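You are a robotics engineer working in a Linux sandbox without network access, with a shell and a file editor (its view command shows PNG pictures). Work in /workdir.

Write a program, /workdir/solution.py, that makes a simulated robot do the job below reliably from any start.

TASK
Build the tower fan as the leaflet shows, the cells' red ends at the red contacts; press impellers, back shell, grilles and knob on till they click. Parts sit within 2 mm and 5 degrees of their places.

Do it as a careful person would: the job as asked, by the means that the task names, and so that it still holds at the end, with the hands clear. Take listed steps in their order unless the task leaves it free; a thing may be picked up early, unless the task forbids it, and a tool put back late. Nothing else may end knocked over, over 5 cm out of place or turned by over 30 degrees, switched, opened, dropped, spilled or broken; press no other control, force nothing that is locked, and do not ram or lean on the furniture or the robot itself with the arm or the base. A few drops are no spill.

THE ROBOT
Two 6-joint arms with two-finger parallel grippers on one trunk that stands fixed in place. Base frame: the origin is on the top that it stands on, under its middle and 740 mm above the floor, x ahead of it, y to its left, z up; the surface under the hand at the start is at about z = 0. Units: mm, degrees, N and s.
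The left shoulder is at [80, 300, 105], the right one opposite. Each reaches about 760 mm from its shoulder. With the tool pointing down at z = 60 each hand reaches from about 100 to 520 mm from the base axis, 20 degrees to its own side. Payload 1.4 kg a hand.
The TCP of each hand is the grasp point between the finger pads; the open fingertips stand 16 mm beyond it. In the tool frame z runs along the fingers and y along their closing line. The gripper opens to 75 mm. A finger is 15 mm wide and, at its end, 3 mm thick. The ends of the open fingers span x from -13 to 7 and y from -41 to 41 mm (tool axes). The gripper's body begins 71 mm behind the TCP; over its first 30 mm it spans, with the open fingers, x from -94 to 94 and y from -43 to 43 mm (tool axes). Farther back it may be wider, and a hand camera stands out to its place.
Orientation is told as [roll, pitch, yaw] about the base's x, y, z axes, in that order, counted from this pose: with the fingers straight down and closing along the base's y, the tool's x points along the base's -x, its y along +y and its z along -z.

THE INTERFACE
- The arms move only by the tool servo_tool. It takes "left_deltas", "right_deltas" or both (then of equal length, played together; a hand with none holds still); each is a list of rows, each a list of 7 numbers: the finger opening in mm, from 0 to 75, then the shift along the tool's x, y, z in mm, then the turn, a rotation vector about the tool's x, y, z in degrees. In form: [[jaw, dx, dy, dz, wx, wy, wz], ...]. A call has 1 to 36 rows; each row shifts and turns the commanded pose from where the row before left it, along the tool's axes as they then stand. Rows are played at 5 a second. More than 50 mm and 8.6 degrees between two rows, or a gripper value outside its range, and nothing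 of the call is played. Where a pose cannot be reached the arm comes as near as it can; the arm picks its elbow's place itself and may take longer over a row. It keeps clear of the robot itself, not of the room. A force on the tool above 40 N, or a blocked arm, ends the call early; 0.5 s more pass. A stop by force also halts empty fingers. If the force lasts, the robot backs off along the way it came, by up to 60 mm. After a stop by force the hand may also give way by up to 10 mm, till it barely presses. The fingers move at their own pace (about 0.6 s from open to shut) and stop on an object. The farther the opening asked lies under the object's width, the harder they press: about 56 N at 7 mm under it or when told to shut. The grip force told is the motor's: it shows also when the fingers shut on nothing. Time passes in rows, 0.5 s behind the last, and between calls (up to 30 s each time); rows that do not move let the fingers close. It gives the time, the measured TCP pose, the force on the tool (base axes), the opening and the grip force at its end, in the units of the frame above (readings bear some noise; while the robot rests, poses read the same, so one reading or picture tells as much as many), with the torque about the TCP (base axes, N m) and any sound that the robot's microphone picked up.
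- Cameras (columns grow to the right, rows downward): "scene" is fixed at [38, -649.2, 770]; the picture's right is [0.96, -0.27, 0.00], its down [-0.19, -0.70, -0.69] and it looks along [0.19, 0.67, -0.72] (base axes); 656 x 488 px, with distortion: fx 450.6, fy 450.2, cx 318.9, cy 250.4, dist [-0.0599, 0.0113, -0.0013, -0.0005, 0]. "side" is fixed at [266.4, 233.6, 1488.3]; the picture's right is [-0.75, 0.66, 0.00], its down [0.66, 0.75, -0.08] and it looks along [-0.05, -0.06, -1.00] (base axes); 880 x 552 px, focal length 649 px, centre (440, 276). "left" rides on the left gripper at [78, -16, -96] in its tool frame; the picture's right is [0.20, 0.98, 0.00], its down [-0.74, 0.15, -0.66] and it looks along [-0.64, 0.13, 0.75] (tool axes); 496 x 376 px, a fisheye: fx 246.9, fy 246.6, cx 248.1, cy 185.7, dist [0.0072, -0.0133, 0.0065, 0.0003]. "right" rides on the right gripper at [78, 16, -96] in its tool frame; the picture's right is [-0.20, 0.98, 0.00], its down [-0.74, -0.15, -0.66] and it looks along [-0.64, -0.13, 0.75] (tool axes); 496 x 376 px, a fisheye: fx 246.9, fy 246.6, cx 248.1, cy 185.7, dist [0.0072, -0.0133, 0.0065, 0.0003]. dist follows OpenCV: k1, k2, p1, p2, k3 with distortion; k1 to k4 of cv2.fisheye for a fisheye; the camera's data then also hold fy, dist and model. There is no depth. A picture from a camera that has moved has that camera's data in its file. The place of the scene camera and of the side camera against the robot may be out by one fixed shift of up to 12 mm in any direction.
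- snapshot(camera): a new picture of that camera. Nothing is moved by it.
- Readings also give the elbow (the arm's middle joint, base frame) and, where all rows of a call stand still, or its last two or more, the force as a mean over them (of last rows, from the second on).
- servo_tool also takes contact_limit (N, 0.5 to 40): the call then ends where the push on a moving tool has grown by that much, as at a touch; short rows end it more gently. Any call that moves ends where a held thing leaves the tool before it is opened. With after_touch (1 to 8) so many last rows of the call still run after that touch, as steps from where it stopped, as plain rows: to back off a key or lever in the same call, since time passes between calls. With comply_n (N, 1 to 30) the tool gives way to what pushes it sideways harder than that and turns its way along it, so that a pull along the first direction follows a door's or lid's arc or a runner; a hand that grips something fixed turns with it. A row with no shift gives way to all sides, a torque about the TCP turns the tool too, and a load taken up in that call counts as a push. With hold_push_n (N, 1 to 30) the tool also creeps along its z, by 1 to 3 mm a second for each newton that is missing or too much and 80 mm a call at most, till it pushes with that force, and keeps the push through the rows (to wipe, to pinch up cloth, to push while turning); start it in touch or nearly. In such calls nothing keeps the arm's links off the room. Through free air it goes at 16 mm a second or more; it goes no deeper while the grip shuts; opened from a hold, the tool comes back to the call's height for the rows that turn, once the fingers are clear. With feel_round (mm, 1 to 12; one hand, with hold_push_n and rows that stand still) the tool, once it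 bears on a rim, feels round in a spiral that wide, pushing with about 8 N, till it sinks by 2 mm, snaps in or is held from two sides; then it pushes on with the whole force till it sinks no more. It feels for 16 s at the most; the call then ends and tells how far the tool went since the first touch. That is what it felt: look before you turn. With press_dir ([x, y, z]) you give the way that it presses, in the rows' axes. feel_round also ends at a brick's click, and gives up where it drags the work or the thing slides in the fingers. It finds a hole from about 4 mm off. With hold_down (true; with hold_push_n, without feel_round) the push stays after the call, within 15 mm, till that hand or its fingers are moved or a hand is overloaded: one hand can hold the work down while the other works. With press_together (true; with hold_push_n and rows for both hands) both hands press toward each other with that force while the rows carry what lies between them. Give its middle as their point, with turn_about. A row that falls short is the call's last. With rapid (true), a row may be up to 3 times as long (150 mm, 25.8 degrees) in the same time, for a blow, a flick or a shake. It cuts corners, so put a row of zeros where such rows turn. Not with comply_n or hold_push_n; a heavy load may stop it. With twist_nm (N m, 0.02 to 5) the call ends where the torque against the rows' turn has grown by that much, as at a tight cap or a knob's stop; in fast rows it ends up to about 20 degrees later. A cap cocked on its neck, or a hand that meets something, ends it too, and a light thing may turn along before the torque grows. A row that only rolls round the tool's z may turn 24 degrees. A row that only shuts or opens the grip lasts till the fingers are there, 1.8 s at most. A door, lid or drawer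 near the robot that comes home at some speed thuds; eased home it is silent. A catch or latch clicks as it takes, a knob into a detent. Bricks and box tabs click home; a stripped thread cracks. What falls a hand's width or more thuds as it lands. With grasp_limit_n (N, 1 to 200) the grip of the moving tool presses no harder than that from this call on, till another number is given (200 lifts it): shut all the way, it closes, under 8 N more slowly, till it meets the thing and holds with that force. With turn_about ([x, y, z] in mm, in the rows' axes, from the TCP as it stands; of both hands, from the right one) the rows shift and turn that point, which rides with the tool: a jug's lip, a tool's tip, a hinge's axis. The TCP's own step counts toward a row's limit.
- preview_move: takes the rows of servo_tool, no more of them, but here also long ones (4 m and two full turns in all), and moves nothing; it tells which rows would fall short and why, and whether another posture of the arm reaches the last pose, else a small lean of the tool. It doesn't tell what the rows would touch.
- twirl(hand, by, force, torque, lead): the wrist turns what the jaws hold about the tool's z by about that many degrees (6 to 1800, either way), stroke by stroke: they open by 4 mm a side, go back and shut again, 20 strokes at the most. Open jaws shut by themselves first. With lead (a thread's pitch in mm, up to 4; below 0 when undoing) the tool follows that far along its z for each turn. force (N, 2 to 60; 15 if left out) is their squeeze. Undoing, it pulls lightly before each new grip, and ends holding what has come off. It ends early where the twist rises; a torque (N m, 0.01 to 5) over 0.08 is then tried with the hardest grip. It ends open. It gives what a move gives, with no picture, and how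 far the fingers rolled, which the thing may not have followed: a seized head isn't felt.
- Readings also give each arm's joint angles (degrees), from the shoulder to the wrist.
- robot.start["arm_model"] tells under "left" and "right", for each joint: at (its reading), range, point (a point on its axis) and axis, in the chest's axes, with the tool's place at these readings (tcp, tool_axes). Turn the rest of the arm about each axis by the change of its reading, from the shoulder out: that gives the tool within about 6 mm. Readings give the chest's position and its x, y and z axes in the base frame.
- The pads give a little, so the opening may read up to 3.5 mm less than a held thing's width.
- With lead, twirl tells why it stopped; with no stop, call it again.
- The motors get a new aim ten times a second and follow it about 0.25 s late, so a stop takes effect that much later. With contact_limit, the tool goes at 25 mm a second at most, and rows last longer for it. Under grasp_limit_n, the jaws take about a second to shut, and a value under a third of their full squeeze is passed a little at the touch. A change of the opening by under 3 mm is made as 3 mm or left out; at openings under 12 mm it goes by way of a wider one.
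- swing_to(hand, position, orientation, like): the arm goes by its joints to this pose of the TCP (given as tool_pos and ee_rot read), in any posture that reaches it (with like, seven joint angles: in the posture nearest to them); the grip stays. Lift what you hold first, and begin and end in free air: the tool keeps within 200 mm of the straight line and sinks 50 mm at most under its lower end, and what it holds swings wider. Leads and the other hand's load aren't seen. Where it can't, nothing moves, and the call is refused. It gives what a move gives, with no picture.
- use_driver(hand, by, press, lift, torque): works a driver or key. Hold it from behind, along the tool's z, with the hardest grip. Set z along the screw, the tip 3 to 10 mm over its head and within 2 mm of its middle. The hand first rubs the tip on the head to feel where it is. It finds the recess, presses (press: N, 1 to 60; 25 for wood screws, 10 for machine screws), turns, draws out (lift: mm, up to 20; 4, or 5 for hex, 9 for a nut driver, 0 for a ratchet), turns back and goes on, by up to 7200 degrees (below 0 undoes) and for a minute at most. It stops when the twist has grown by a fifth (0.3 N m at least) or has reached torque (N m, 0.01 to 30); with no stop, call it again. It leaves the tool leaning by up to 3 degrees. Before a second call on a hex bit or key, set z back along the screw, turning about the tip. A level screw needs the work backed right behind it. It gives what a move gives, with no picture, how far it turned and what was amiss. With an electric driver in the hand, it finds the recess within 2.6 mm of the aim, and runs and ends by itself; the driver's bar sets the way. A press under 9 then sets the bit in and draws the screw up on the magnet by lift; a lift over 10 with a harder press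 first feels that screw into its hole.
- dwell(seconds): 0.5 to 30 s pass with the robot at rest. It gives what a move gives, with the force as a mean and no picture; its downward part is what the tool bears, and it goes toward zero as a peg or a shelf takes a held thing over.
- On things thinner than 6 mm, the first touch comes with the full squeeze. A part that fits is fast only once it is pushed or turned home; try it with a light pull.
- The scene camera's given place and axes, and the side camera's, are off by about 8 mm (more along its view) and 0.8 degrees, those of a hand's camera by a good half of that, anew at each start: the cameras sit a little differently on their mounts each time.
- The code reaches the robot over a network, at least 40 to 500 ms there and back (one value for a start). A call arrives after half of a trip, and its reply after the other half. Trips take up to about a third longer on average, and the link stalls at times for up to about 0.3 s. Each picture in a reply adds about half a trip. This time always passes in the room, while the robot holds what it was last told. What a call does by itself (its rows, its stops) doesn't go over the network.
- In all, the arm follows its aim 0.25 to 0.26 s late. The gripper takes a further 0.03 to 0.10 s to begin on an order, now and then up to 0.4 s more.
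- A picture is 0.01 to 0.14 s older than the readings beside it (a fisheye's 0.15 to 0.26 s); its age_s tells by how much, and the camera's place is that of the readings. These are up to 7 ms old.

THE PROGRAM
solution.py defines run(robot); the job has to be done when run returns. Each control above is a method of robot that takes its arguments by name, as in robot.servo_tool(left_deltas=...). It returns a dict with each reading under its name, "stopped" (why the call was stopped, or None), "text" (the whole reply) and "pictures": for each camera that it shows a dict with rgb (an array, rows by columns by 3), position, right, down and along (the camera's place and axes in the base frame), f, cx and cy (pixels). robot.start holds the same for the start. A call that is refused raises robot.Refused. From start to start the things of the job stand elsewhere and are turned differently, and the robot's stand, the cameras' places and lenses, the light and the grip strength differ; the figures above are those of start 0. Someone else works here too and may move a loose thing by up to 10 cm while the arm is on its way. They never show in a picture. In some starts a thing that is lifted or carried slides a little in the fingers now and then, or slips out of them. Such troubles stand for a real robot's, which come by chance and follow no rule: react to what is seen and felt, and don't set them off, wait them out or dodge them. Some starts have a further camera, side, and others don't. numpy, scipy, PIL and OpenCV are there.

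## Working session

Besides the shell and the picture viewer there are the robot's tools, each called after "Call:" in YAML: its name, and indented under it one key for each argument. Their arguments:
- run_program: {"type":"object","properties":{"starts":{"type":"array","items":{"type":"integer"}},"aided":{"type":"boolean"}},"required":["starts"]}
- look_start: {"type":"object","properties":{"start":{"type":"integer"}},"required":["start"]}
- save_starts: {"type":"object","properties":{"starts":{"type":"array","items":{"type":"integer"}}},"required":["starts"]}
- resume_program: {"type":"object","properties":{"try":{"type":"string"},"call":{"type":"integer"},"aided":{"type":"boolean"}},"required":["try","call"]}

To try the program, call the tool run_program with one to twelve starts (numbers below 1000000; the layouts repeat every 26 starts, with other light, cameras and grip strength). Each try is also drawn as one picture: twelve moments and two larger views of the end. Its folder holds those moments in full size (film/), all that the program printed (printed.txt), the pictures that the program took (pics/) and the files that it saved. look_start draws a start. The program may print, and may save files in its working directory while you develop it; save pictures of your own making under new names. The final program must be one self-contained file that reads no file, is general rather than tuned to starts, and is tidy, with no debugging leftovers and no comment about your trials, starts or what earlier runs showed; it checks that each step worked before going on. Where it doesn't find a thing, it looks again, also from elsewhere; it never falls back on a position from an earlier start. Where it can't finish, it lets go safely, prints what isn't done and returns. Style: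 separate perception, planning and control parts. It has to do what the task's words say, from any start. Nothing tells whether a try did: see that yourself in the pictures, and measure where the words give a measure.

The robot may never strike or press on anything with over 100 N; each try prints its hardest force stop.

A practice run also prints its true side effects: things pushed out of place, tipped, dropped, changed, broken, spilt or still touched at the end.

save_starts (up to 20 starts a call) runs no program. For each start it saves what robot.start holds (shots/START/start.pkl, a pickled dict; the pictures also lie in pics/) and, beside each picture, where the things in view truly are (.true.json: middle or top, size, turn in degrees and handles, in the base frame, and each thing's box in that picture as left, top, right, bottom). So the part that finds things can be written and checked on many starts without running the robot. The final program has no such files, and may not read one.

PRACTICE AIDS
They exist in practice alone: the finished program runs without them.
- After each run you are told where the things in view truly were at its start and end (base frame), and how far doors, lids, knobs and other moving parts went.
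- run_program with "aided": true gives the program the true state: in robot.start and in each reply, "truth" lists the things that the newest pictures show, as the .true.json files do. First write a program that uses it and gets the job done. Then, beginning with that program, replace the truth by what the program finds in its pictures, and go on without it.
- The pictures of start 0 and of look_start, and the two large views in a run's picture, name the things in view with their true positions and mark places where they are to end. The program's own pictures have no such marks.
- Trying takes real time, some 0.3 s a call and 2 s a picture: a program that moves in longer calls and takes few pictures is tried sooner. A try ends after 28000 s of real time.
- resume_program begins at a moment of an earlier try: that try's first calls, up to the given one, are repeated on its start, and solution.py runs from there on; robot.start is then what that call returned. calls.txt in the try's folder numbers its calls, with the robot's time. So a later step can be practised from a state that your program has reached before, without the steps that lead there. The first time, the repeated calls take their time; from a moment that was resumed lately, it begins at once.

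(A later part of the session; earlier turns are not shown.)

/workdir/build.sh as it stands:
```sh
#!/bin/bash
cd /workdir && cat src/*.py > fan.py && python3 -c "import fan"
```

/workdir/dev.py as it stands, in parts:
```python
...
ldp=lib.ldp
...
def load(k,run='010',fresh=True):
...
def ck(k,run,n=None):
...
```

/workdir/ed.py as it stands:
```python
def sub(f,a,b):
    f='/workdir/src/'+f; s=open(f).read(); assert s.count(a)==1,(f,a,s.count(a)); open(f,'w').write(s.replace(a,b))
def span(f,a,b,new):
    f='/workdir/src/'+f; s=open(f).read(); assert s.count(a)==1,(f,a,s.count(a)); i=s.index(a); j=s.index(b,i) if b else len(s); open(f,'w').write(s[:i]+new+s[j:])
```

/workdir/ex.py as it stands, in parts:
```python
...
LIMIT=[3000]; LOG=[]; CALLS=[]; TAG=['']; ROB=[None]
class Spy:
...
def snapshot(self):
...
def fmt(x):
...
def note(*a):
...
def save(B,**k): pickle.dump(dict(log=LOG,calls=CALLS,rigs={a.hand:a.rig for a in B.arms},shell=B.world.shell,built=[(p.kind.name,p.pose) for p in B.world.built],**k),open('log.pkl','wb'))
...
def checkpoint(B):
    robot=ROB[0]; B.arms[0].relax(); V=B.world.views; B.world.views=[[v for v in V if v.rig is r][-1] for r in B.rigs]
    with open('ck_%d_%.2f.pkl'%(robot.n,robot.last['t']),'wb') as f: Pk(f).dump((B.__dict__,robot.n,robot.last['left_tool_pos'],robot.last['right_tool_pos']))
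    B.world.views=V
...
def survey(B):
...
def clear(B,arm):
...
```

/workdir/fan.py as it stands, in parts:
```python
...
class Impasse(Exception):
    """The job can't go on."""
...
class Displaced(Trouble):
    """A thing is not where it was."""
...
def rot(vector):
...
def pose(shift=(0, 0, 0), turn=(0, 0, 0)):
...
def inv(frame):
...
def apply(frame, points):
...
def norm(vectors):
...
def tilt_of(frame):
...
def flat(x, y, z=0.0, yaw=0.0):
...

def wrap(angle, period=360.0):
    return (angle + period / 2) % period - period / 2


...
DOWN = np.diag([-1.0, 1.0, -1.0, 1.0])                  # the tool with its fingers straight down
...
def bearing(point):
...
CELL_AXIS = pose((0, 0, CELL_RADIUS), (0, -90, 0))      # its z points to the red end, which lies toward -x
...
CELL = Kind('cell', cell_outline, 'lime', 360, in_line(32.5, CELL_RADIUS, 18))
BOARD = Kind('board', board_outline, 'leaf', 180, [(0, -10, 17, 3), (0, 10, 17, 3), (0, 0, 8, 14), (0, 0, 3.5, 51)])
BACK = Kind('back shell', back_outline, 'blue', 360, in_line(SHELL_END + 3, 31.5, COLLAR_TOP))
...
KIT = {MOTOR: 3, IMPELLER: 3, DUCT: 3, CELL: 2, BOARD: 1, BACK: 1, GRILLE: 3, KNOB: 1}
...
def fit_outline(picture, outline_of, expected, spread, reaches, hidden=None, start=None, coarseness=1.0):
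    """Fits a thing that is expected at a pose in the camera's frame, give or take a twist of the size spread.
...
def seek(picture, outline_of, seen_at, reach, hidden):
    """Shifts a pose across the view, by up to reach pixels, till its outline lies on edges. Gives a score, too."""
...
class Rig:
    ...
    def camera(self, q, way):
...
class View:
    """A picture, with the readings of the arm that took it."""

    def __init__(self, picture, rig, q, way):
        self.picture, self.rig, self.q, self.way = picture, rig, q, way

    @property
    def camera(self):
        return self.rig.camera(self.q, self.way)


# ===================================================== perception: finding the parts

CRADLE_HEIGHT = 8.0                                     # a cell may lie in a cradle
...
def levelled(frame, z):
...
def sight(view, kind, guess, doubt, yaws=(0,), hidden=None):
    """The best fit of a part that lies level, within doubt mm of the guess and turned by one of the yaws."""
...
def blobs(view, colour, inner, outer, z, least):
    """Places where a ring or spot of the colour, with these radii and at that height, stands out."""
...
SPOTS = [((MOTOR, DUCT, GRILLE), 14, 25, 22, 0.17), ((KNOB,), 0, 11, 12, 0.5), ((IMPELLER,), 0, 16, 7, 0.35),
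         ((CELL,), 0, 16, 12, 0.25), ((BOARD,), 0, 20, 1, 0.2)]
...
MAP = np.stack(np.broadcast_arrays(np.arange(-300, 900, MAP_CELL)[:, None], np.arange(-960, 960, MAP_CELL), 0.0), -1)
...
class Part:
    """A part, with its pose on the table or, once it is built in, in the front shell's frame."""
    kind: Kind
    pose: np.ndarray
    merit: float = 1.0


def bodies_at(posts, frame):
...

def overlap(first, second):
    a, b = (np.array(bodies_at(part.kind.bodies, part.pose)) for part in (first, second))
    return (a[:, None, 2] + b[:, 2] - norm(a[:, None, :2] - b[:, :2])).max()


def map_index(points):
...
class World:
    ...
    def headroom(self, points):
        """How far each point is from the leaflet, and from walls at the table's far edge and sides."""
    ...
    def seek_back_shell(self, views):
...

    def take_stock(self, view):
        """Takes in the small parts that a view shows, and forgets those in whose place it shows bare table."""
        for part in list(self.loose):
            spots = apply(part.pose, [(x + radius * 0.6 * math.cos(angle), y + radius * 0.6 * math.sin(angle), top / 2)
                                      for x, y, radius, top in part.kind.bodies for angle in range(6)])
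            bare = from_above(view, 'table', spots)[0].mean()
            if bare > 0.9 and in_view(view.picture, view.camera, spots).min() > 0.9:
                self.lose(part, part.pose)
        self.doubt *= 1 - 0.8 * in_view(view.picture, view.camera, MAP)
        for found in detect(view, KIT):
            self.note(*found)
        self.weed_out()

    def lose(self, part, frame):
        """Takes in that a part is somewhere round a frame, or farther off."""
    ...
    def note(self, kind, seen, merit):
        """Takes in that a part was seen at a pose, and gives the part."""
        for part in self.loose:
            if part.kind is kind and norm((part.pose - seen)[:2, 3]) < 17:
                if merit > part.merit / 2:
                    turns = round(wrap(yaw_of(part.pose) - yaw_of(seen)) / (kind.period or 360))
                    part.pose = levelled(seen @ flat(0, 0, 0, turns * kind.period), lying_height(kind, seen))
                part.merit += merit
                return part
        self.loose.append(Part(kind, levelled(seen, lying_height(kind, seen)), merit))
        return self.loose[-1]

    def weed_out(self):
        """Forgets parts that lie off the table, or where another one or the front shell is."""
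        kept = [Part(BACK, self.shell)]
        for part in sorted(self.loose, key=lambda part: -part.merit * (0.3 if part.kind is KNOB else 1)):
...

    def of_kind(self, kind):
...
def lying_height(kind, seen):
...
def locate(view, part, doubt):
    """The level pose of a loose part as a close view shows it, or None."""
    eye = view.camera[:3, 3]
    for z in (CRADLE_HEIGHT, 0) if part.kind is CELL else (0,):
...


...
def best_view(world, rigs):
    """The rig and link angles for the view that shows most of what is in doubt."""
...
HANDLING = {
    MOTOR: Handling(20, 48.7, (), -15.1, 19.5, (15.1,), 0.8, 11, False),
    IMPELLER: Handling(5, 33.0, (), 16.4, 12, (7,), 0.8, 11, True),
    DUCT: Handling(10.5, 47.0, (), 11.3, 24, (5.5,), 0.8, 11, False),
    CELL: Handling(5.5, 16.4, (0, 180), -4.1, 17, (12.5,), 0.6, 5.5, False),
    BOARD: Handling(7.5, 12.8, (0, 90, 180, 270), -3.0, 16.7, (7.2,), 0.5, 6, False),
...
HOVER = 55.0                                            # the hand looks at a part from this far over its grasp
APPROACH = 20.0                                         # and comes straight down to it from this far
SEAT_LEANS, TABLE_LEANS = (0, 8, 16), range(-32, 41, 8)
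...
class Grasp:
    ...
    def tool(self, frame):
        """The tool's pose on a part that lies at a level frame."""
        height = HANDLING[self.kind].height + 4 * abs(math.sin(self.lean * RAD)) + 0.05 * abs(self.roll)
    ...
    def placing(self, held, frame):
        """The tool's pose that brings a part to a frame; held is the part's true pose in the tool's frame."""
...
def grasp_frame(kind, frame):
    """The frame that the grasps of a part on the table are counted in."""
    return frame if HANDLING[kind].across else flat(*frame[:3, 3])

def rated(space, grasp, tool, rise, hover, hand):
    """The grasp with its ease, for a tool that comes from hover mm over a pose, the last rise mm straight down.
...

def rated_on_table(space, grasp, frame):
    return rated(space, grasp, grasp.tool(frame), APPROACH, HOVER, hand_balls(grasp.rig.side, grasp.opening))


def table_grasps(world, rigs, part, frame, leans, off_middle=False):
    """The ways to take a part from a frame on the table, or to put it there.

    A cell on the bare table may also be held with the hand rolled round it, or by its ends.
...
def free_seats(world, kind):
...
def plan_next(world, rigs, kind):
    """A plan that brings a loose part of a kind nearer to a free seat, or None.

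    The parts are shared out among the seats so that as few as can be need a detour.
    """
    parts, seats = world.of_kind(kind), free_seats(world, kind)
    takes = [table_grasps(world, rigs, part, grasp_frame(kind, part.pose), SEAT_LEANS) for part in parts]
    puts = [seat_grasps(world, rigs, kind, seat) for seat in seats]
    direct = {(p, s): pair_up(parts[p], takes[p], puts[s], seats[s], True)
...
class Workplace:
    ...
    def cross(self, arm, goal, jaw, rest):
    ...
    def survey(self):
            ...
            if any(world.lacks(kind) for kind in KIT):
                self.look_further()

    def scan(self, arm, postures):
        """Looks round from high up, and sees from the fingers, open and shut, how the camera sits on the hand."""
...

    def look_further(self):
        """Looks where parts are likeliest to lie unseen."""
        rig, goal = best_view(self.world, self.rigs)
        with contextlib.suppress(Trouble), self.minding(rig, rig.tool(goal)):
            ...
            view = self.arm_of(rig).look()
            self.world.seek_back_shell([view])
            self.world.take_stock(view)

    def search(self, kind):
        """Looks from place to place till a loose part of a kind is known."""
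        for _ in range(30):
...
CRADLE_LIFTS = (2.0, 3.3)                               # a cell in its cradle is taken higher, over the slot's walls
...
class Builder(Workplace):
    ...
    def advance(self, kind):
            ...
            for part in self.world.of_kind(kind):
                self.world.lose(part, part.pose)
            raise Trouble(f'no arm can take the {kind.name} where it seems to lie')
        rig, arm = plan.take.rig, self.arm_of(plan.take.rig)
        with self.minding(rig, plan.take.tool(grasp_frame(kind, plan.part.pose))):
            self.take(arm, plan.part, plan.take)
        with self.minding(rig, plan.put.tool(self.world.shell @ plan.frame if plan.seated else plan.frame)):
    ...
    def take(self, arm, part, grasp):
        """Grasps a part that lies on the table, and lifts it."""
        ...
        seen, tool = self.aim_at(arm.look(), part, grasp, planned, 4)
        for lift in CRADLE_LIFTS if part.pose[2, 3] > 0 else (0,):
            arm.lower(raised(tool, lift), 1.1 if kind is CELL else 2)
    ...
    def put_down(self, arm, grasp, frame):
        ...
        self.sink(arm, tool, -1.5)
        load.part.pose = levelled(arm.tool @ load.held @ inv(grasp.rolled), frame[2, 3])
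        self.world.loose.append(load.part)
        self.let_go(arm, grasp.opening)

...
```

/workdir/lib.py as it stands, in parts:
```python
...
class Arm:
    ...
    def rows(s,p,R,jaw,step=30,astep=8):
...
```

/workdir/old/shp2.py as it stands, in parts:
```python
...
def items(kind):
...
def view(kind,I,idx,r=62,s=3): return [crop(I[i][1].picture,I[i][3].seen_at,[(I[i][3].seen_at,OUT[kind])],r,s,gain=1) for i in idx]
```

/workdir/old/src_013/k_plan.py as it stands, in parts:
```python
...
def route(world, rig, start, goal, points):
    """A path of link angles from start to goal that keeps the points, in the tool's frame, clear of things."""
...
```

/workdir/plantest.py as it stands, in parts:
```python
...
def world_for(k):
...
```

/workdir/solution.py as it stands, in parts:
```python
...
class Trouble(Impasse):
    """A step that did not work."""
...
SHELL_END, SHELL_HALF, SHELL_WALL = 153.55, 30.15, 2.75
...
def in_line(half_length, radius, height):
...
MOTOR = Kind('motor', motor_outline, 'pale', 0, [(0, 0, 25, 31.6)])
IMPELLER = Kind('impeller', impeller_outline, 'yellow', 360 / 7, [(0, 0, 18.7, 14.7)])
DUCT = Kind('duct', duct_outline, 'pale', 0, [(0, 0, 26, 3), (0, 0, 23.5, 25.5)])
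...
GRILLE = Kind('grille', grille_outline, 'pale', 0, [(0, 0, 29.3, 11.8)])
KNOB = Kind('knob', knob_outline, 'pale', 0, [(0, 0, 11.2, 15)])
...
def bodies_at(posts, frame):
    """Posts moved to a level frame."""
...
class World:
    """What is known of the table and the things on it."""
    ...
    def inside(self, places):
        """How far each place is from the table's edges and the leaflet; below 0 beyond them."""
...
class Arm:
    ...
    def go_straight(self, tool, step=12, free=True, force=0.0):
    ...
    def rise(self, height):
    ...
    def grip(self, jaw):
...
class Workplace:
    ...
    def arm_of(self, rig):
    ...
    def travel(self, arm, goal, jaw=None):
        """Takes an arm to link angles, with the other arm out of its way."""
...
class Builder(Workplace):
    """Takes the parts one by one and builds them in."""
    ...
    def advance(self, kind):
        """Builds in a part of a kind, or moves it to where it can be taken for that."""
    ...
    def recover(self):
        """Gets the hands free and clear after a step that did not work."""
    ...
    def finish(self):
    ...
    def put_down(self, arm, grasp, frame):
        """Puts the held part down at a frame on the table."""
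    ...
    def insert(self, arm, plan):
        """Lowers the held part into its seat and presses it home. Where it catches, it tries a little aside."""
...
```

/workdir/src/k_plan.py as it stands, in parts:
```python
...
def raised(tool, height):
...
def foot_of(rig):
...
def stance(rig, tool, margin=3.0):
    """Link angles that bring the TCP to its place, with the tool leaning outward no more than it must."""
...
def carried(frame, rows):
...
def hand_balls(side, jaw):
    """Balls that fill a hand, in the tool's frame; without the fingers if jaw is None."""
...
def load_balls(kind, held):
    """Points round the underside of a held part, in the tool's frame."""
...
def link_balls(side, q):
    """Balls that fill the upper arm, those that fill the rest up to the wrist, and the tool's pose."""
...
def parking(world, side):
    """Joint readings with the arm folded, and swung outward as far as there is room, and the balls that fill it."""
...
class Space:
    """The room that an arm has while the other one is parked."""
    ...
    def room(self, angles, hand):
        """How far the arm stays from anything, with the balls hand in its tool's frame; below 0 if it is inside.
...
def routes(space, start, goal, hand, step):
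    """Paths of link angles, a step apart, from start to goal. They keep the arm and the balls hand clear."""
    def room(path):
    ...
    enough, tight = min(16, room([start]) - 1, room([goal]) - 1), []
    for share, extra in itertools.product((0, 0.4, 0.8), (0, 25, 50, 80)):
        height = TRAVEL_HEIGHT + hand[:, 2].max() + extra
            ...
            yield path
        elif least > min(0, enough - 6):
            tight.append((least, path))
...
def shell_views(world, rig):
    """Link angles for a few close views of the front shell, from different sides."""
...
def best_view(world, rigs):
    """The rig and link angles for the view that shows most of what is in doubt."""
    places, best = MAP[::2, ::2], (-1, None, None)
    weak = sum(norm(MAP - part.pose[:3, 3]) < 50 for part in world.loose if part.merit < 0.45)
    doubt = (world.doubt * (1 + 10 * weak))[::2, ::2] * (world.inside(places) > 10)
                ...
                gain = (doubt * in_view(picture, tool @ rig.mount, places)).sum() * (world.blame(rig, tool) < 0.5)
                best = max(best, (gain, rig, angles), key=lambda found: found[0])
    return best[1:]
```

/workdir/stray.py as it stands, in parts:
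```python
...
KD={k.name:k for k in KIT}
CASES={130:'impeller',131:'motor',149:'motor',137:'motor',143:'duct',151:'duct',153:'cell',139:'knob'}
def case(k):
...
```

View /workdir/v/a.png

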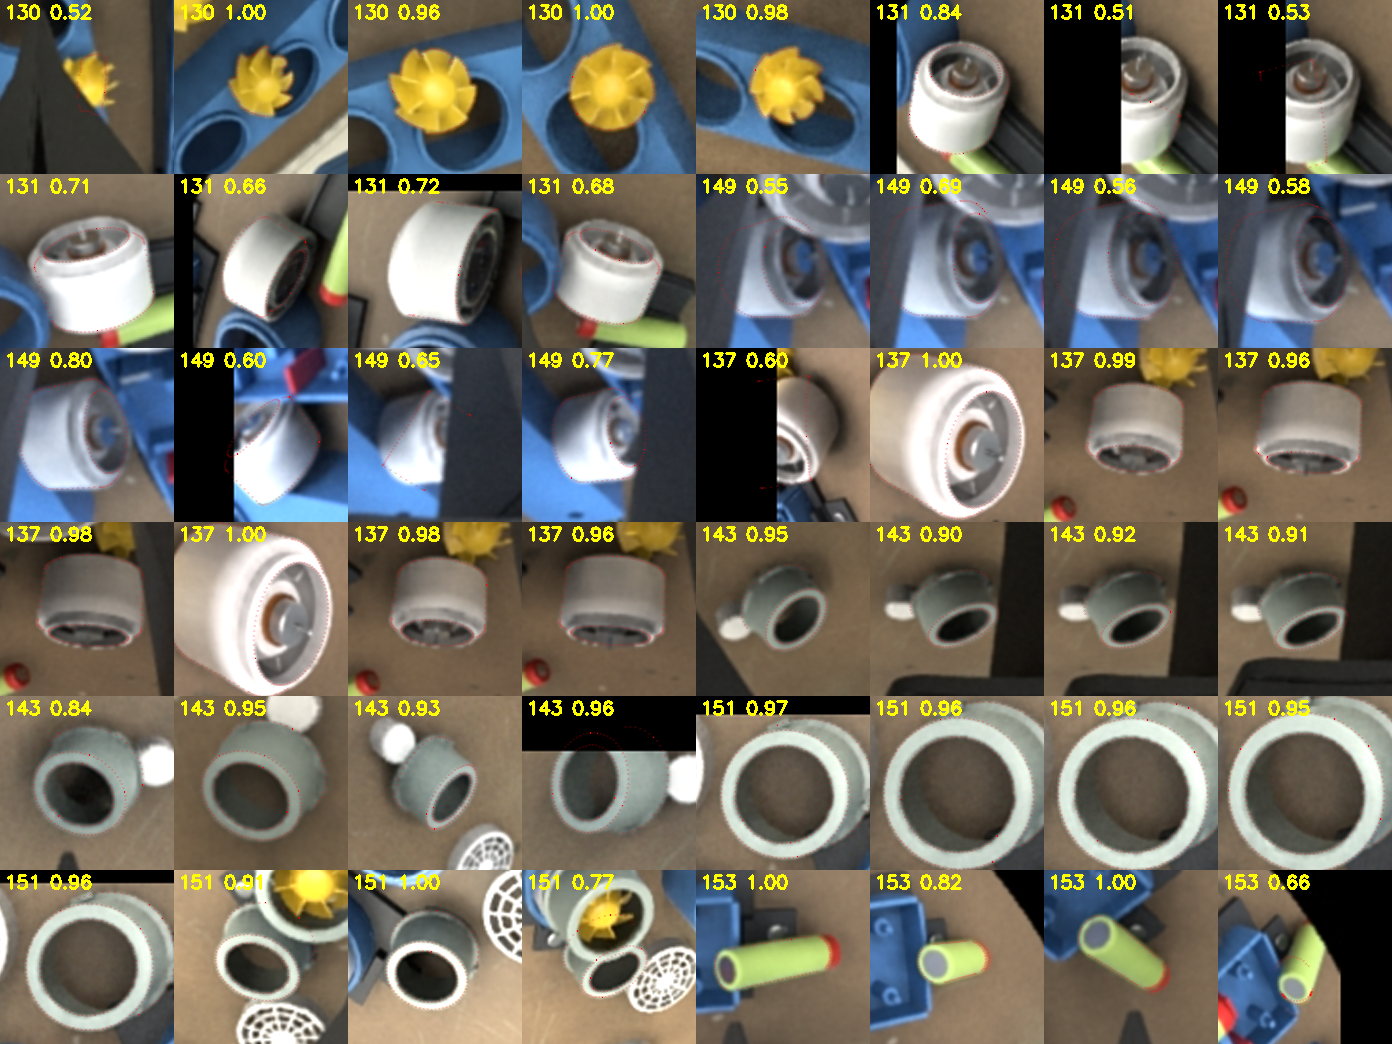

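```bash
cd /workdir && export OMP_NUM_THREADS=1 && python3 - <<'E'
from ed import *
sub('a_head.py','''def wrap(angle, period=360.0):''','''def unturned(frame):
    """The frame with its place and its tilt, but with no turn about its z."""
    hinge = np.cross((0, 0, 1), frame[:3, 2])
    return pose(frame[:3, 3], hinge / (norm(hinge) + 1e-9) * tilt_of(frame))


def wrap(angle, period=360.0):''')

s=open('src/g_find.py').read().rstrip('\n')
s+='''


TILTS = [pose(turn=tilt * rot((0, 0, 360 * way / ways))[:, 0]) for tilt, ways in ((0, 1), (20, 6), (40, 10))
         for way in range(ways)]


def unrolled(cell):
    """A cell's pose, turned about its axis till its y is level."""
    axis = cell @ CELL_AXIS
    return axis @ flat(0, 0, 0, bearing(axis[2])) @ inv(CELL_AXIS)


def sight_askew(view, kind, guesses, doubt, enough):
    """The pose of a part that may lie tilted, within doubt mm and degrees of one of the guesses, or None."""
    picture, world = view.picture, inv(view.camera)
    reach = doubt * picture.focal[0] / norm((world @ guesses[0])[:3, 3])
    starts = sorted((seek(picture, kind.outline, world @ guess, reach, picture.hidden) for guess in guesses),
                    key=lambda start: -start[0])
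    fit = max((fit_outline(picture, kind.outline, start, [doubt] * 6, (7, 6, 5, 4, 3, 3, 2, 2, 2))
               for _, start in starts[:6]), key=lambda fit: fit.support * fit.shown)
    seen = view.camera @ fit.seen_at
    if fit.support > enough and fit.shown > 0.6:
        return unrolled(seen) if kind is CELL else seen
    return None


def detect_askew(view, kind):
    """The poses of the small parts of a kind that a view shows lying tilted, or on top of something."""
    eye = view.camera[:3, 3]
    for spot in (spot for alike, *spot in SPOTS if kind in alike):
        for x, y in blobs(view, kind.colour, *spot):
            ray = (x, y, spot[2]) - eye
            guesses = [pose(eye + ray * (z - eye[2]) / ray[2]) @ tilt @ flat(0, 0, -spot[2], yaw)
                       for z in (22, 48) for tilt in TILTS for yaw in np.arange(0, kind.period or 1, 17)]
            seen = sight_askew(view, kind, guesses, 12, 0.88)
            if seen is not None and 0 < seen[2, 3] < 70 and (5 < tilt_of(seen) < 50 or seen[2, 3] > 15):
                yield seen


'''
open('src/g_find.py','w').write(s)

sub('h_world.py','''    merit: float = 1.0
''','''    merit: float = 1.0
    askew: bool = False                                 # it lies tilted, or on top of something
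''')
sub('h_world.py','''    def take_stock(self, view):''','''    def seek_askew(self, view, kind):
        """Takes in the parts of a kind that a view shows lying askew, as one may that has fallen."""
        for seen in detect_askew(view, kind):
            known = [part.pose for part in self.of_kind(kind)]
            known += [self.shell @ part.pose for part in self.built if part.kind is kind]
            if all(norm((seen - other)[:3, 3]) > 14 for other in known):
                self.loose.append(Part(kind, seen, askew=True))

    def take_stock(self, view):''')
sub('h_world.py','''                if merit > part.merit / 2:''','''                if merit > part.merit / 2 and not part.askew:''')
sub('h_world.py','''    """How far two parts""" ''','') if False else None
sub('h_world.py','''def overlap(first, second):
    a, b =''','''def overlap(first, second):
    if first.askew or second.askew:
        return 0
    a, b =''')
sub('h_world.py','''    """The level pose of a loose part as a close view shows it, or None."""
''','''    """The pose of a loose part as a close view shows it, or None. It is level unless the part lies askew."""
    if part.askew:
        return sight_askew(view, part.kind, [part.pose], doubt, 0.72)
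''')

sub('l_grasp.py','''return frame if HANDLING[kind].across else flat(*frame[:3, 3])''','''return frame if HANDLING[kind].across else unturned(frame)''')
sub('l_grasp.py','''        """The tool's pose on a part that lies at a level frame."""''','''        """The tool's pose on a part that lies at a frame."""''')
sub('l_grasp.py','''def rated_on_table(space, grasp, frame):
    return rated(space, grasp, grasp.tool(frame), APPROACH, HOVER, hand_balls(grasp.rig.side, grasp.opening))
''','''def rated_on_table(space, grasp, frame):
    """The grasp with its ease. On a tilted part, the hand has to be fairly upright and its closing line level."""
    tool = grasp.tool(frame)
    if tilt_of(frame) > 1 and (tilt_of(tool @ DOWN) > 33 or abs(tool[2, 1]) > 0.25):
        return None
    return rated(space, grasp, tool, APPROACH, HOVER, hand_balls(grasp.rig.side, grasp.opening))
''')
sub('l_grasp.py','''    The parts are shared out among the seats so that as few as can be need a detour.
''','''    The parts are shared out among the seats so that as few as can be need a detour. One that lies askew always does.
''')
sub('l_grasp.py','''    takes = [table_grasps(world, rigs, part, grasp_frame(kind, part.pose), SEAT_LEANS) for part in parts]
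''','''    takes = [[] if part.askew else table_grasps(world, rigs, part, grasp_frame(kind, part.pose), SEAT_LEANS)
             for part in parts]
''')

sub('k_plan.py','''    """The rig and link angles for the view that shows most of what is in doubt."""
    places, best = MAP[::2, ::2], (-1, None, None)
''','''    """The rig and link angles for the view that shows most of what is in doubt, of those that a route leads to."""
    places, views = MAP[::2, ::2], []
''')
sub('k_plan.py','''                best = max(best, (gain, rig, angles), key=lambda found: found[0])
    return best[1:]
''','''                views.append((gain, rig, angles))
    for _, rig, angles in sorted(views, key=lambda view: -view[0]):
        parked = rig.angles(parking(world, rig.side)[0], 0)
        if any(routes(Space(world, rig), parked, angles, hand_balls(rig.side, 0), 10)):
            return rig, angles
    raise Impasse('no arm has room to look round')
''')

sub('n_job.py','''    def look_further(self):
        """Looks where parts are likeliest to lie unseen."""
''','''    def look_further(self, missed=None):
        """Looks where parts are likeliest to lie unseen. One of a kind that is missed may also lie askew."""
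''')
sub('n_job.py','''            self.world.seek_back_shell([view])
            self.world.take_stock(view)
''','''            self.world.seek_back_shell([view])
            self.world.take_stock(view)
            if missed and not self.world.of_kind(missed):
                self.world.seek_askew(view, missed)
''')
sub('n_job.py','''                return
            self.look_further()
''','''                return
            self.look_further(kind)
''')
sub('n_job.py','''        for lift in CRADLE_LIFTS if part.pose[2, 3] > 0 else (0,):''','''        for lift in CRADLE_LIFTS if part.pose[2, 3] == CRADLE_HEIGHT else (0,):''')
sub('n_job.py','''            self.world.lose(part, part.pose)
            raise Displaced(f'the {part.kind.name} is not where it was')
        part.pose = levelled(seen, lying_height(part.kind, seen))
''','''            self.world.lose(part, part.pose)
            self.world.seek_askew(view, part.kind)
            raise Displaced(f'the {part.kind.name} is not where it was')
        part.pose = seen if part.askew else levelled(seen, lying_height(part.kind, seen))
''')
sub('n_job.py','''        load.part.pose = levelled(arm.tool @ load.held @ inv(grasp.rolled), frame[2, 3])
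        self.world.loose.append(load.part)
''','''        lying = levelled(arm.tool @ load.held @ inv(grasp.rolled), frame[2, 3])
        self.world.loose.append(replace(load.part, pose=lying, askew=False))
''')
E
./build.sh; awk 'length>120' fan.py; cat > st3.py <<'E'
from dev import *
from stray import CASES,KD
c=flat(10,20,5,30)@pose(turn=(0,-25,0)); r=c@CELL_AXIS@flat(0,0,0,50)@inv(CELL_AXIS); print(abs(unrolled(r)-c).max(), abs(unturned(flat(1,2,3,40))-flat(1,2,3)).max())
K=ldp('cache/stray.pkl')
for k,(V,t,S) in K.items():
    kind=KD[CASES[k]]; c=np.array(t['centre'])
    for v in V:
        t0=time.time(); F=list(detect_askew(v,kind))
        print(k,[('%s tilt %.0f z %.0f'%(apply(T,(0,0,t['size'][2]/2)).round()-c,tilt_of(T),T[2,3])) for T in F],'%.1fs'%(time.time()-t0))
E
python3 st3.py
```

```text
5.551115123125783e-17 0.0
130 ['[ 1.  1. -1.] tilt 19 z 41'] 1.8s
130 ['[-82.  53.   0.] tilt 1 z 42', '[-81.  -9.   0.] tilt 1 z 42', '[-1.  2.  0.] tilt 20 z 42'] 1.8s
130 ['[ 1. -1.  0.] tilt 18 z 42'] 0.7s
130 ['[-81. -10.  -1.] tilt 1 z 41', '[-80.  52.   0.] tilt 1 z 42', '[-1.  0.  1.] tilt 20 z 44'] 2.2s
130 ['[-81. -10.  -1.] tilt 0 z 41', '[-81.  52.   0.] tilt 2 z 42', '[ 1.  1. -2.] tilt 24 z 41'] 2.6s
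131 [] 1.2s
131 [] 1.1s
131 [] 1.2s
131 [] 0.9s
131 [] 2.0s
131 [] 2.4s
131 [] 1.1s
149 ['[-52. -67.  32.] tilt 1 z 42'] 1.5s
149 ['[-49. -67.  20.] tilt 1 z 29'] 1.5s
149 [] 1.7s
149 [] 2.0s
149 [] 1.3s
149 [] 0.9s
149 ['[ -52. -132.   32.] tilt 1 z 42'] 1.2s
149 [] 1.5s
149 [] 1.9s
149 [] 1.3s
149 [] 1.6s
137 [] 0.7s
137 ['[ 0. -1.  0.] tilt 18 z 7'] 1.1s
137 ['[0. 3. 0.] tilt 18 z 7'] 1.3s
137 ['[1. 3. 0.] tilt 18 z 7'] 1.4s
137 ['[0. 2. 1.] tilt 19 z 8'] 0.9s
137 ['[ -51. -100.   24.] tilt 1 z 31', '[1. 0. 0.] tilt 18 z 8', '[  64. -278.   -1.] tilt 47 z 12'] 1.3s
137 ['[0. 3. 0.] tilt 18 z 7'] 1.2s
137 ['[1. 3. 0.] tilt 18 z 7'] 1.4s
137 ['[-1.  2.  1.] tilt 19 z 9'] 1.5s
137 ['[1. 0. 0.] tilt 18 z 7'] 0.7s
137 ['[3. 4. 0.] tilt 19 z 7'] 0.2s
137 ['[ 0. -1. -2.] tilt 18 z 6'] 0.4s
143 ['[0. 4. 3.] tilt 18 z 11'] 1.6s
143 ['[-2.  3.  2.] tilt 19 z 10'] 1.3s
143 ['[-3.  5.  3.] tilt 18 z 11'] 1.2s
143 ['[-2.  3.  3.] tilt 19 z 11'] 1.0s
143 [] 0.9s
143 ['[-2. -1.  5.] tilt 20 z 13'] 1.6s
143 ['[-2. -1.  3.] tilt 19 z 11'] 1.3s
143 ['[ 2. -1.  3.] tilt 19 z 10'] 1.5s
151 ['[-36. 187.  33.] tilt 0 z 36', '[-3.  3.  1.] tilt 8 z 4'] 2.2s
151 [] 1.7s
151 [] 2.0s
151 [] 2.2s
151 ['[-36. 188.  33.] tilt 1 z 36'] 2.7s
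151 ['[-35.  63.  34.] tilt 0 z 37'] 1.6s
151 ['[-38.  62.  34.] tilt 1 z 37', '[-4.  1.  1.] tilt 8 z 4'] 1.2s
151 ['[-36.  61.  35.] tilt 1 z 38'] 1.5s
151 ['[-35.  63.  33.] tilt 0 z 36', '[-1.  2.  0.] tilt 8 z 3'] 2.5s
153 ['[ -15. -104.   -2.] tilt 5 z 14', '[ 0. -2.  0.] tilt 31 z 17'] 5.2s
153 ['[-16. -99.  -1.] tilt 8 z 15', '[-17. -99.   0.] tilt 9 z 15'] 6.6s
153 ['[ -17. -102.    3.] tilt 0 z 18', '[ 2.  0. -3.] tilt 30 z 14'] 5.3s
153 ['[ -17. -101.    3.] tilt 2 z 18'] 3.6s
139 [] 0.3s
```

```bash
cd /workdir && export OMP_NUM_THREADS=1 && python3 - <<'E'
from ed import *
sub('g_find.py','''    """The poses of the small parts of a kind that a view shows lying tilted, or on top of something."""''',
 '''    """For each spot of a small kind's colour in a view, the pose of such a part there, at any height, or None."""''')
sub('g_find.py','''            seen = sight_askew(view, kind, guesses, 12, 0.88)
            if seen is not None and 0 < seen[2, 3] < 70 and (5 < tilt_of(seen) < 50 or seen[2, 3] > 15):
                yield seen
''','''            yield sight_askew(view, kind, guesses, 12)
''')
sub('g_find.py','def sight_askew(view, kind, guesses, doubt, enough):','def sight_askew(view, kind, guesses, doubt, enough=0.88):')
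sub('g_find.py','''    if fit.support > enough and fit.shown > 0.6:
        return unrolled(seen) if kind is CELL else seen
    return None
''','''    seen = unrolled(seen) if kind is CELL else seen
    return seen if fit.support > enough and fit.shown > 0.6 and -4 < seen[2, 3] < 70 and tilt_of(seen) < 50 else None
''')
sub('h_world.py','''    askew: bool = False                                 # it lies tilted, or on top of something
''','''
    @property
    def askew(self):
        """Whether a loose part lies tilted or on top of something, as one may that has fallen."""
        least = 13 if self.kind is CELL else 5
        return tilt_of(self.pose) > least or self.pose[2, 3] > least + 10
''')
sub('h_world.py','''    def seek_askew(self, view, kind):
        """Takes in the parts of a kind that a view shows lying askew, as one may that has fallen."""
        for seen in detect_askew(view, kind):
            known = [part.pose for part in self.of_kind(kind)]
            known += [self.shell @ part.pose for part in self.built if part.kind is kind]
            if all(norm((seen - other)[:3, 3]) > 14 for other in known):
                self.loose.append(Part(kind, seen, askew=True))

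''','')
sub('h_world.py','''    def weed_out(self):''','''    def note_askew(self, view, kind, seen):
        """Takes in a part that was seen lying askew, unless a known one of its looks is in that line of sight."""
        if seen is not None and Part(kind, seen).askew:
            known = [part.pose for part in self.loose if part.kind.colour == kind.colour]
            known += [self.shell @ part.pose for part in self.built if part.kind is kind]
            ray, *others = (apply(frame, (0, 0, 12)) - view.camera[:3, 3] for frame in [seen] + known)
            if all(norm(np.cross(ray, other)) > 16 * norm(ray) for other in others):
                self.loose.append(Part(kind, seen))

    def weed_out(self):''')
sub('h_world.py','kept = [Part(BACK, self.shell)]','kept = [Part(BACK, levelled(self.shell, 0))]')
sub('n_job.py','''            if missed and not self.world.of_kind(missed):
                self.world.seek_askew(view, missed)
''','''            for seen in detect_askew(view, missed) if missed and not self.world.of_kind(missed) else []:
                self.world.note_askew(view, missed, seen)
''')
sub('n_job.py','''            self.world.seek_askew(view, part.kind)
''','''            self.world.note_askew(view, part.kind, sight_askew(view, part.kind, [part.pose], doubt))
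''')
sub('n_job.py','''        part.pose = seen if part.askew else levelled(seen, lying_height(part.kind, seen))
''','''        part.pose = seen if Part(part.kind, seen).askew else levelled(seen, lying_height(part.kind, seen))
''')
sub('n_job.py','''        lying = levelled(arm.tool @ load.held @ inv(grasp.rolled), frame[2, 3])
        self.world.loose.append(replace(load.part, pose=lying, askew=False))
''','''        load.part.pose = levelled(arm.tool @ load.held @ inv(grasp.rolled), frame[2, 3])
        self.world.loose.append(load.part)
''')
E
./build.sh; awk 'length>120' fan.py; cat > st4.py <<'E'
from dev import *
from stray import CASES,KD,case
for k in (130,137,143,151,153,131,149):
    rigs,V,D,t=case(k); kind=KD[CASES[k]]; c=np.array(t['centre']); S=ck(k,'027',10**6); W=S['world']; R=S['rigs']
    W.loose=[p for p in W.loose if p.kind is not kind or norm(p.pose[:2,3]-c[:2])>40 and any(kind.name in u['name'] and norm(p.pose[:2,3]-u['centre'][:2])<10 and u['centre'][2]<25 for u in V[-1].truth)]
    W.built=[Part(KD[n],p) for n,p in D['built']]; base=list(W.loose); found=[]
    V=[v for v in V if v.tag=='look_further']
    for i,v in enumerate(V[:30]):
        W.loose=list(base)
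        for seen in detect_askew(v,kind): W.note_askew(v,kind,seen)
        for p in W.loose[len(base):]: found.append((i,p))
    print(k,len(V),[(i,(apply(p.pose,(0,0,t['size'][2]/2))-c).round().tolist(),round(tilt_of(p.pose))) for i,p in found])
    if found:
        W.loose=[p for p in base if p.kind is not kind]+[found[0][1]]; W.mishaps=[]; t0=time.time(); p=plan_next(W,R,kind)
        print('    plan',p and ('LR'[p.take.rig.side<0],p.take.yaw,p.take.lean,round(p.take.ease),round(p.ease),p.seated,p.frame[:3,3],'hand tilt %.0f'%tilt_of(p.take.tool(grasp_frame(kind,p.part.pose))@DOWN)),'%.1fs'%(time.time()-t0),flush=True)
d=ck(131,'027',137); W=d['world']; W.doubt[:]=0; W.doubt[map_index(np.array([-60,440,0]))]=1; W.doubt=cv2.dilate(W.doubt,np.ones((9,9))); t0=time.time(); r,a=best_view(W,d['rigs']); print(r.side,a,time.time()-t0)
E
timeout 570 python3 st4.py
```

```text
130 30 [(0, [1.0, 1.0, -1.0], 19), (1, [-1.0, 2.0, -0.0], 20), (4, [1.0, -1.0, 0.0], 18), (12, [-1.0, 0.0, 1.0], 20), (21, [1.0, 1.0, -2.0], 24)]
    plan ('R', 60, 0, 12, 9, False, array([164.,  48.,   0.]), 'hand tilt 19') 7.8s
137 30 [(2, [1.0, -0.0, -0.0], 18), (7, [3.0, 4.0, -0.0], 19), (10, [0.0, -1.0, -2.0], 18), (19, [6.0, 4.0, -0.0], 18), (23, [1.0, -1.0, -3.0], 20)]
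    plan ('L', 330, 0, 21, 15, False, array([116., -96.,   0.]), 'hand tilt 18') 5.3s
143 31 [(0, [-0.0, 4.0, 3.0], 18), (7, [-2.0, -1.0, 5.0], 20), (17, [-2.0, -1.0, 3.0], 19), (20, [2.0, -1.0, 3.0], 19)]
    plan ('R', 15, 8, 17, 12, False, array([116., -16.,   0.]), 'hand tilt 11') 5.9s
151 30 [(1, [-4.0, 1.0, 1.0], 8), (16, [-5.0, 2.0, 1.0], 8), (24, [-1.0, 2.0, 0.0], 8)]
    plan ('L', 315, 0, 20, 15, False, array([116.,  64.,   0.]), 'hand tilt 8') 6.7s
153 30 [(0, [0.0, -2.0, 0.0], 31), (8, [-22.0, -13.0, 14.0], 32), (10, [2.0, -0.0, -3.0], 30)]
    plan ('L', 0, 0, 11, 8, False, array([228., 448.,   0.]), 'hand tilt 31') 6.8s
131 29 []
149 31 []
1 [-131.87  -17.46  118.01   78.87   91.04   88.12] 2.123796224594116
```

```bash
cd /workdir && export OMP_NUM_THREADS=1 && python3 - <<'E'
from ed import *
sub('k_plan.py','itertools.product((0, 0.4, 0.8), (0, 25, 50, 80))','itertools.product((0, 0.4, 0.8, 1), (0, 25, 50, 80))')
E
./build.sh; cat > t.py <<'E'
from dev import *
d=ck(131,'027',137); W=d['world']; rig=d['rigs'][0]
goal=np.array([-131.87,-17.46,118.01,78.87,91.04,88.12]); S=Space(W,rig); hand=hand_balls(1,0)
for start in (rig.angles(np.array([24.6,32,64,79.5,89,-46.2]),0), rig.angles(parking(W,1)[0],0)):
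  print('from',start)
  for p in routes(S,start,goal,hand,5.5):
    a=min(p,key=lambda a:S.room(a,hand))
    print(len(p),a,[(round(a[0]),round(S.room(a,hand))) for a in p if S.room(a,hand)<16])
a=rig.angles(np.array([-82.0,-15.9,110.5,80.6,91.3,43.9]),0); print('at the stop',S.room(a,hand))
*links,tool=link_balls(1,a); rows=np.vstack([carried(rig.base@tool@rig.fingers,hand),carried(rig.base,np.vstack(links)[2:])]); g=W.headroom(rows[:,:3])-rows[:,3]; i=np.argsort(g)[:4]; print(len(hand),i,g[i],rows[i])
E
python3 t.py
```

```text
from [ 24.71  32.8   63.08  79.89  89.   -45.69]
from [-49.89 -11.2  111.08  80.39  90.     0.51]
20 [-80.63 -20.74 113.68  79.82  90.39  33.36] [(-76, 12), (-81, 10), (-86, 11), (-91, 13)]
20 [-85.75 -20.06 113.27  79.84  90.46  38.84] [(-70, 14), (-76, 9), (-81, 6), (-86, 5), (-91, 6), (-96, 9), (-101, 14)]
at the stop -12.934671254526165
54 [64  0  1 29] [-6.93 20.78 25.57 30.74] [[ 91.2  564.93 327.35  40.  ]
 [ 87.08 577.22 235.8    0.  ]
 [ 86.62 572.43 289.59   0.  ]
 [ 71.17 567.26 213.7    0.  ]]
```

```bash
cd /workdir && export OMP_NUM_THREADS=1 && python3 - <<'E'
from ed import *
sub('k_plan.py','''    """The rig and link angles for the view that shows most of what is in doubt, of those that a route leads to."""''',
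 '''    """The rig and link angles for the view that shows most of what is in doubt, of those with a roomy route."""''')
sub('k_plan.py','''        parked = rig.angles(parking(world, rig.side)[0], 0)
        if any(routes(Space(world, rig), parked, angles, hand_balls(rig.side, 0), 10)):
            return rig, angles
''','''        space, hand = Space(world, rig), hand_balls(rig.side, 0)
        path = next(routes(space, rig.angles(parking(world, rig.side)[0], 0), angles, hand, 10), [])
        if min((space.room(step, hand) for step in path), default=0) > 15:
            return rig, angles
''')
E
./build.sh; cat plantest.py; cat sv.py | head -60; ls cache | head -40
```

```text
from dev import *
import sv,truths
def world_for(k):
    W,rigs=sv.world(k); W.mishaps=[]; W.draw_map(); T=truths.truth(k)
    L=[Part(sv.kind_of(t),flat(*t['centre'][:2],8 if t['foot_top_z'][0]>4 else 0,t['yaw'])) for t in T]
    for p in L:
        c=[q for q in W.of_kind(p.kind) if norm((q.pose-p.pose)[:2,3])<20]
        if c and p.kind in (CELL,BOARD,BACK): p.pose=flat(*p.pose[:3,3],yaw_of(c[0].pose))
    g=[q for q in W.of_kind(GRILLE) if all(norm((q.pose-p.pose)[:2,3])>30 for p in L)]
    W.loose=L+sorted(g,key=lambda q:-q.merit)[:1]
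    return W,rigs
if __name__=='__main__':
  for k in [int(x) for x in sys.argv[1].split(',') if x] if ',' in sys.argv[1] else range(int(sys.argv[1]),26,2):
    W,rigs=world_for(k); o=[]; t0=time.time()
    for kind in KIT:
        n=0
        while free_seats(W,kind) and W.of_kind(kind) and n<8:
            p=plan_next(W,rigs,kind); n+=1
            if not p: o.append(f'**{kind.name[:3]} NONE {[q.pose[:2,3].round().tolist() for q in W.of_kind(kind)]}**'); [W.loose.remove(q) for q in W.of_kind(kind)]; break
            s=f"{kind.name[:3]}{'LR'[p.take.rig.side<0]}{p.take.ease:.0f},{p.put.ease:.0f}"+(f"/{p.take.lean}" if p.take.lean else '')+(f"r{p.take.roll}" if p.take.roll else '')
            if p.seated:
                W.loose.remove(p.part); W.built.append(Part(kind,p.frame))
                if min(p.take.ease,p.put.ease)<4 or p.take.lean>8: o.append(s+f"{p.part.pose[:2,3].astype(int)}")
            else: o.append('<'+s+f"{p.part.pose[:2,3].astype(int)}>{p.frame[:2,3].astype(int)}>"); p.part.pose=p.frame.copy()
    print(k,'%.0fs'%(time.time()-t0),'cl',len(W.clutter),[int(parking(W,s)[0][0]) for s in (1,-1)],*o,flush=True)
# offline replay of the survey on recorded views -> cache/w_K.pkl ; usage: sv.py [part n]
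from dev import *
import fan,truths,json,os
cv2.setNumThreads(0)
RUN={k:r for r in('013','016','017') for k in range(26) if os.path.exists(f'runs/{r}_start{k}')}
class Pk(pickle.Pickler):
    def persistent_id(s,o):
        if isinstance(o,Kind): return o.name
class Up(pickle.Unpickler):
    def persistent_load(s,i): return {k.name:k for k in KIT}[i]
def views_of(k,run=None):
    run=run or RUN[k]; D=ldp(f'runs/{run}_start{k}/log.pkl'); fs=picfiles(k,run)
    for l,f in zip(D['log'],fs):
        l['pic']['rgb']=cv2.imread(f)[:,:,::-1]; yield l
class Fake:
    def __init__(s,k): s.start=lib.shot(k%26)
def replay(k,run=None):
    L=views_of(k,run)
    def snapshot(a):
        l=next(L); assert l['h']==a.hand; a.q,a.way=l['q'],l['way']; return View(Picture(l['pic'],l['jaw']),a.rig,l['q'],l['way'])
    Arm.snapshot=snapshot; Arm.aim_here=lambda a:None; Arm.follow=lambda *a,**k:None; Workplace.travel=lambda *a,**k:None; Workplace.look_further=lambda *a:None
    B=Builder(Fake(k)); B.survey(); return B
def dump(B,k):
    for v in B.world.views: v.picture.rgb=np.clip(v.picture.rgb*1,0,255).astype(np.float16)
    with open(f'cache/w_{k}.pkl','wb') as f: Pk(f).dump((B.world,B.rigs))
def world(k):
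    W,rigs=Up(open(f'cache/w_{k}.pkl','rb')).load()
    for v in W.views: v.picture.rgb=v.picture.rgb.astype(np.float32)
    W.__dict__.pop('headroom',0)
    return W,rigs
def kind_of(t): return next(k for k in KIT if k.name in t['name'])
def report(k,W):
    T=truths.truth(k%26); used=set(); miss=[]; err=[]
    for t in T:
        c=[p for p in W.of_kind(kind_of(t)) if norm(p.pose[:2,3]-t['centre'][:2])<20]
        if c: used.add(c[0]); err.append(norm(c[0].pose[:2,3]-t['centre'][:2]))
        else: miss.append((kind_of(t).name,[int(x) for x in t['centre'][:2]]))
    extra=[(p.kind.name,p.pose[:2,3].round().tolist(),round(p.merit,1)) for p in W.loose if p not in used]
    g=[e for e in extra if e[0]=='grille']
    if g: extra.remove(max(g,key=lambda e:e[2]))
    else: miss.append('grille3')
    print(k,'err %.0f'%max(err),'MISS',miss,'EXTRA',extra,flush=True)
if __name__=='__main__':
    ks=[int(x) for x in sys.argv[1].split(',')] if ',' in sys.argv[1] else range(int(sys.argv[1]),26,2)
    for k in ks:
        B=replay(k); report(k,B.world); dump(B,k)
bk.pkl
cellx.pkl
stray.pkl
w_0.pkl
w_1.pkl
w_10.pkl
w_11.pkl
w_12.pkl
w_13.pkl
w_14.pkl
w_15.pkl
w_16.pkl
w_17.pkl
w_18.pkl
w_19.pkl
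w_2.pkl
w_20.pkl
w_21.pkl
w_22.pkl
w_23.pkl
w_24.pkl
w_25.pkl
w_3.pkl
w_4.pkl
w_5.pkl
w_6.pkl
w_7.pkl
w_8.pkl
w_9.pkl
```

```bash
cd /workdir && export OMP_NUM_THREADS=1 && cat > rt3.py <<'E'
from plantest import *
for k in range(int(sys.argv[1]),26,2):
    W,rigs=world_for(k); o=[]; at={r:r.angles(parking(W,r.side)[0],0) for r in rigs}; cnt=0
    def go(r,goal,jaw,load=None,what=''):
        global cnt
        hand=hand_balls(r.side,round(jaw)); cnt+=1
        if load: hand=np.vstack([hand,load_balls(*load)])
        S=Space(W,r); p=next(routes(S,at[r],goal,hand,3 if load else 5.5),None); e=min(16,S.room(at[r],hand)-1,S.room(goal,hand)-1)
        if p is None: o.append(f'**NONE {what} e{e:.0f}**')
        else:
            m=min(S.room(a,hand) for a in p)
            if m<e or m<2: o.append(f'{what} {m:.0f}/{e:.0f}')
        at[r]=goal
    for r in rigs:
        for g in shell_views(W,r):
            if g is not None: go(r,g,0,None,'view')
        go(r,r.angles(parking(W,r.side)[0],0),0,None,'park')
    last=None
    for kind in KIT:
        n=0
        while free_seats(W,kind) and W.of_kind(kind) and n<8:
            p=plan_next(W,rigs,kind); n+=1
            if not p: o.append('NOPLAN '+kind.name); break
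            r=p.take.rig; nm=kind.name[:3]
            if last is not None and last is not r: go(last,last.angles(parking(W,last.side)[0],0),60,None,'park')
            last=r; T=p.take.tool(grasp_frame(kind,p.part.pose))
            go(r,stance(r,raised(T,HOVER)),p.take.opening,None,'take '+nm)
            W.loose.remove(p.part); held=inv(T)@p.part.pose@p.take.rolled; at[r]=stance(r,raised(T,25),1.5)
            F=W.shell@p.frame if p.seated else p.frame; P=p.put.placing(held,F)
            go(r,stance(r,raised(P,HANDLING[kind].clear+12 if p.seated else 35)),p.take.width,(kind,held),'put '+nm)
            at[r]=stance(r,raised(P,60 if kind is BOARD else 40),1.5)
            if p.seated: W.built.append(Part(kind,p.frame))
            else: p.part.pose=p.frame.copy(); W.loose.append(p.part)
    go(last,last.angles(parking(W,last.side)[0],0),60,None,'park')
    print(k,cnt,o,flush=True)
E
(python3 rt3.py 0 > o1.txt 2>&1 &) ; timeout 570 python3 rt3.py 1 > o2.txt 2>&1; sleep 5; cat o1.txt o2.txt
```

```text
0 57 []
2 53 ['take imp 0/3', 'put imp 11/11']
4 57 ['put imp 1/-4']
6 63 ['put imp 0/-4']
8 50 []
10 55 []
12 60 ['put gri -5/-10']
14 55 ['put mot -1/-6']
16 49 []
18 59 ['put mot -5/-7']
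20 55 []
1 52 []
3 55 []
5 51 []
7 63 []
9 55 []
11 57 []
13 51 []
15 57 []
17 55 []
19 49 []
21 51 []
```

```bash
cd /workdir && export OMP_NUM_THREADS=1 && tail -3 o1.txt o2.txt && python3 - <<'E'
from ed import *
sub('k_plan.py','least > min(0, enough - 6)','least > min(0, enough - 10)')
E
./build.sh; cat > sol_askew.py <<'E'
import sys
sys.path.insert(0,"/workdir")
import ex,fan,traceback
from ex import *
HID=[]
def of_kind(W,kind): return [p for p in W.loose if p.kind is kind and all(k is not kind or norm(p.pose[:2,3]-h)>14 for k,h in HID)]
World.of_kind=of_kind
def no_insert(B,arm,plan): B.put_down(arm,plan.take,grasp_frame(plan.part.kind,plan.part.pose))
Builder.insert=no_insert; Builder.check_seated=lambda *a:None
def odd(kind):
    return [(t['centre'],t['tilt']) for t in ROB[0].truth if kind.name in t['name'] and all(k is not kind or norm(np.subtract(t['centre'][:2],h))>14 for k,h in HID)]
def episode(B,kind,rng):
    W=B.world; HID.clear()
    if not W.of_kind(kind): return
    plan=plan_next(W,B.rigs,kind); part=plan.part; arm=B.arm_of(plan.take.rig); rig=arm.rig
    if plan.take.lean>8 or plan.take.roll: return
    r0=max(b[2] for b in kind.bodies) if kind not in(CELL,BOARD) else 20
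    posts=[b for p in W.loose if p is not part and p.kind is not BOARD and p.kind is not kind for b in bodies_at(p.kind.bodies,p.pose)[::4]]+bodies_at(in_line(SHELL_END,30,0),W.shell)[::4]
    B.take(arm,part,plan.take); sp=Space(W,rig)
    for _ in range(300):
        x,y,r,top=posts[rng.integers(len(posts))]
        if top>20 and (rng.random()<.6 or top>26 and top<40): continue
        off=r*rng.uniform(0,.6) if top>40 else r+r0*rng.uniform(.05,.55)
        a=rng.uniform(0,6.28); p=np.array([x+off*np.cos(a),y+off*np.sin(a)])
        if not 200<norm(p-foot_of(rig))<400 or W.inside(np.append(p,0))<90 or p[0]<110: continue
        near=sp.posts[norm(sp.posts[:,:2]-p)-sp.posts[:,2]<r0+3]
        if near[:,3].max(initial=0)>top+1: continue
        F=flat(*p,top+2,rng.uniform(0,360)); T=plan.take.tool(F); q=reach(rig,T); q2=stance(rig,raised(T,45))
        if q is not None and q2 is not None and min(sp.room(q,hand_balls(rig.side,plan.take.opening)),sp.room(q2,hand_balls(rig.side,75)))>2: break
    else: raise Trouble('no place')
    B.travel(arm,q2); arm.go_straight(T,10); arm.grip(plan.take.opening); arm.rise(50)
    HID.extend((kind,p.pose[:2,3].copy()) for p in W.loose if p.kind is kind)
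    arm.load=None; W.lose(part,levelled(arm.tool,0)); arm.robot.snapshot(camera='scene')
    note('RESULT dropped',kind.name,'at',p,'on %.0f'%top,odd(kind)); t0=ROB[0].last['t']
    for i in range(4):
        for _ in range(12):
            if W.of_kind(kind): break
            B.look_further(kind)
        if not W.of_kind(kind): note('RESULT   NOT FOUND'); return
        note('RESULT   found',[(fmt(p.pose[:3,3]),round(tilt_of(p.pose))) for p in W.of_kind(kind)])
        try: B.advance(kind); arm.robot.snapshot(camera='scene'); note('RESULT   OK',odd(kind),'%.0f s'%(ROB[0].last['t']-t0)); return
        except Trouble as t: note('RESULT   trouble',str(t)); B.recover()
    note('RESULT   GAVE UP')
def run(robot):
    robot=Spy(robot); B=Builder(robot); rng=np.random.default_rng(int(abs(robot.start['left_tool_pos'][2]*1e3+robot.start['right_tool_pos'][0]*77))); ex.LIMIT[0]=1000
    try:
        B.survey()
        for i in rng.permutation(7):
            if robot.last['t']>800: break
            kind=[MOTOR,IMPELLER,DUCT,CELL,GRILLE,KNOB,BOARD][i]
            try: episode(B,kind,rng)
            except Trouble as t: note('RESULT setup',kind.name,str(t)); B.recover()
        B.finish()
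    except Exception: note('RESULT crash',traceback.format_exc())
    finally: note('END t',ROB[0].last['t']); save(B)
E
cp sol_askew.py solution.py; python3 -c "import sol_askew"
```

```text
tail: option used in invalid context -- 3
```

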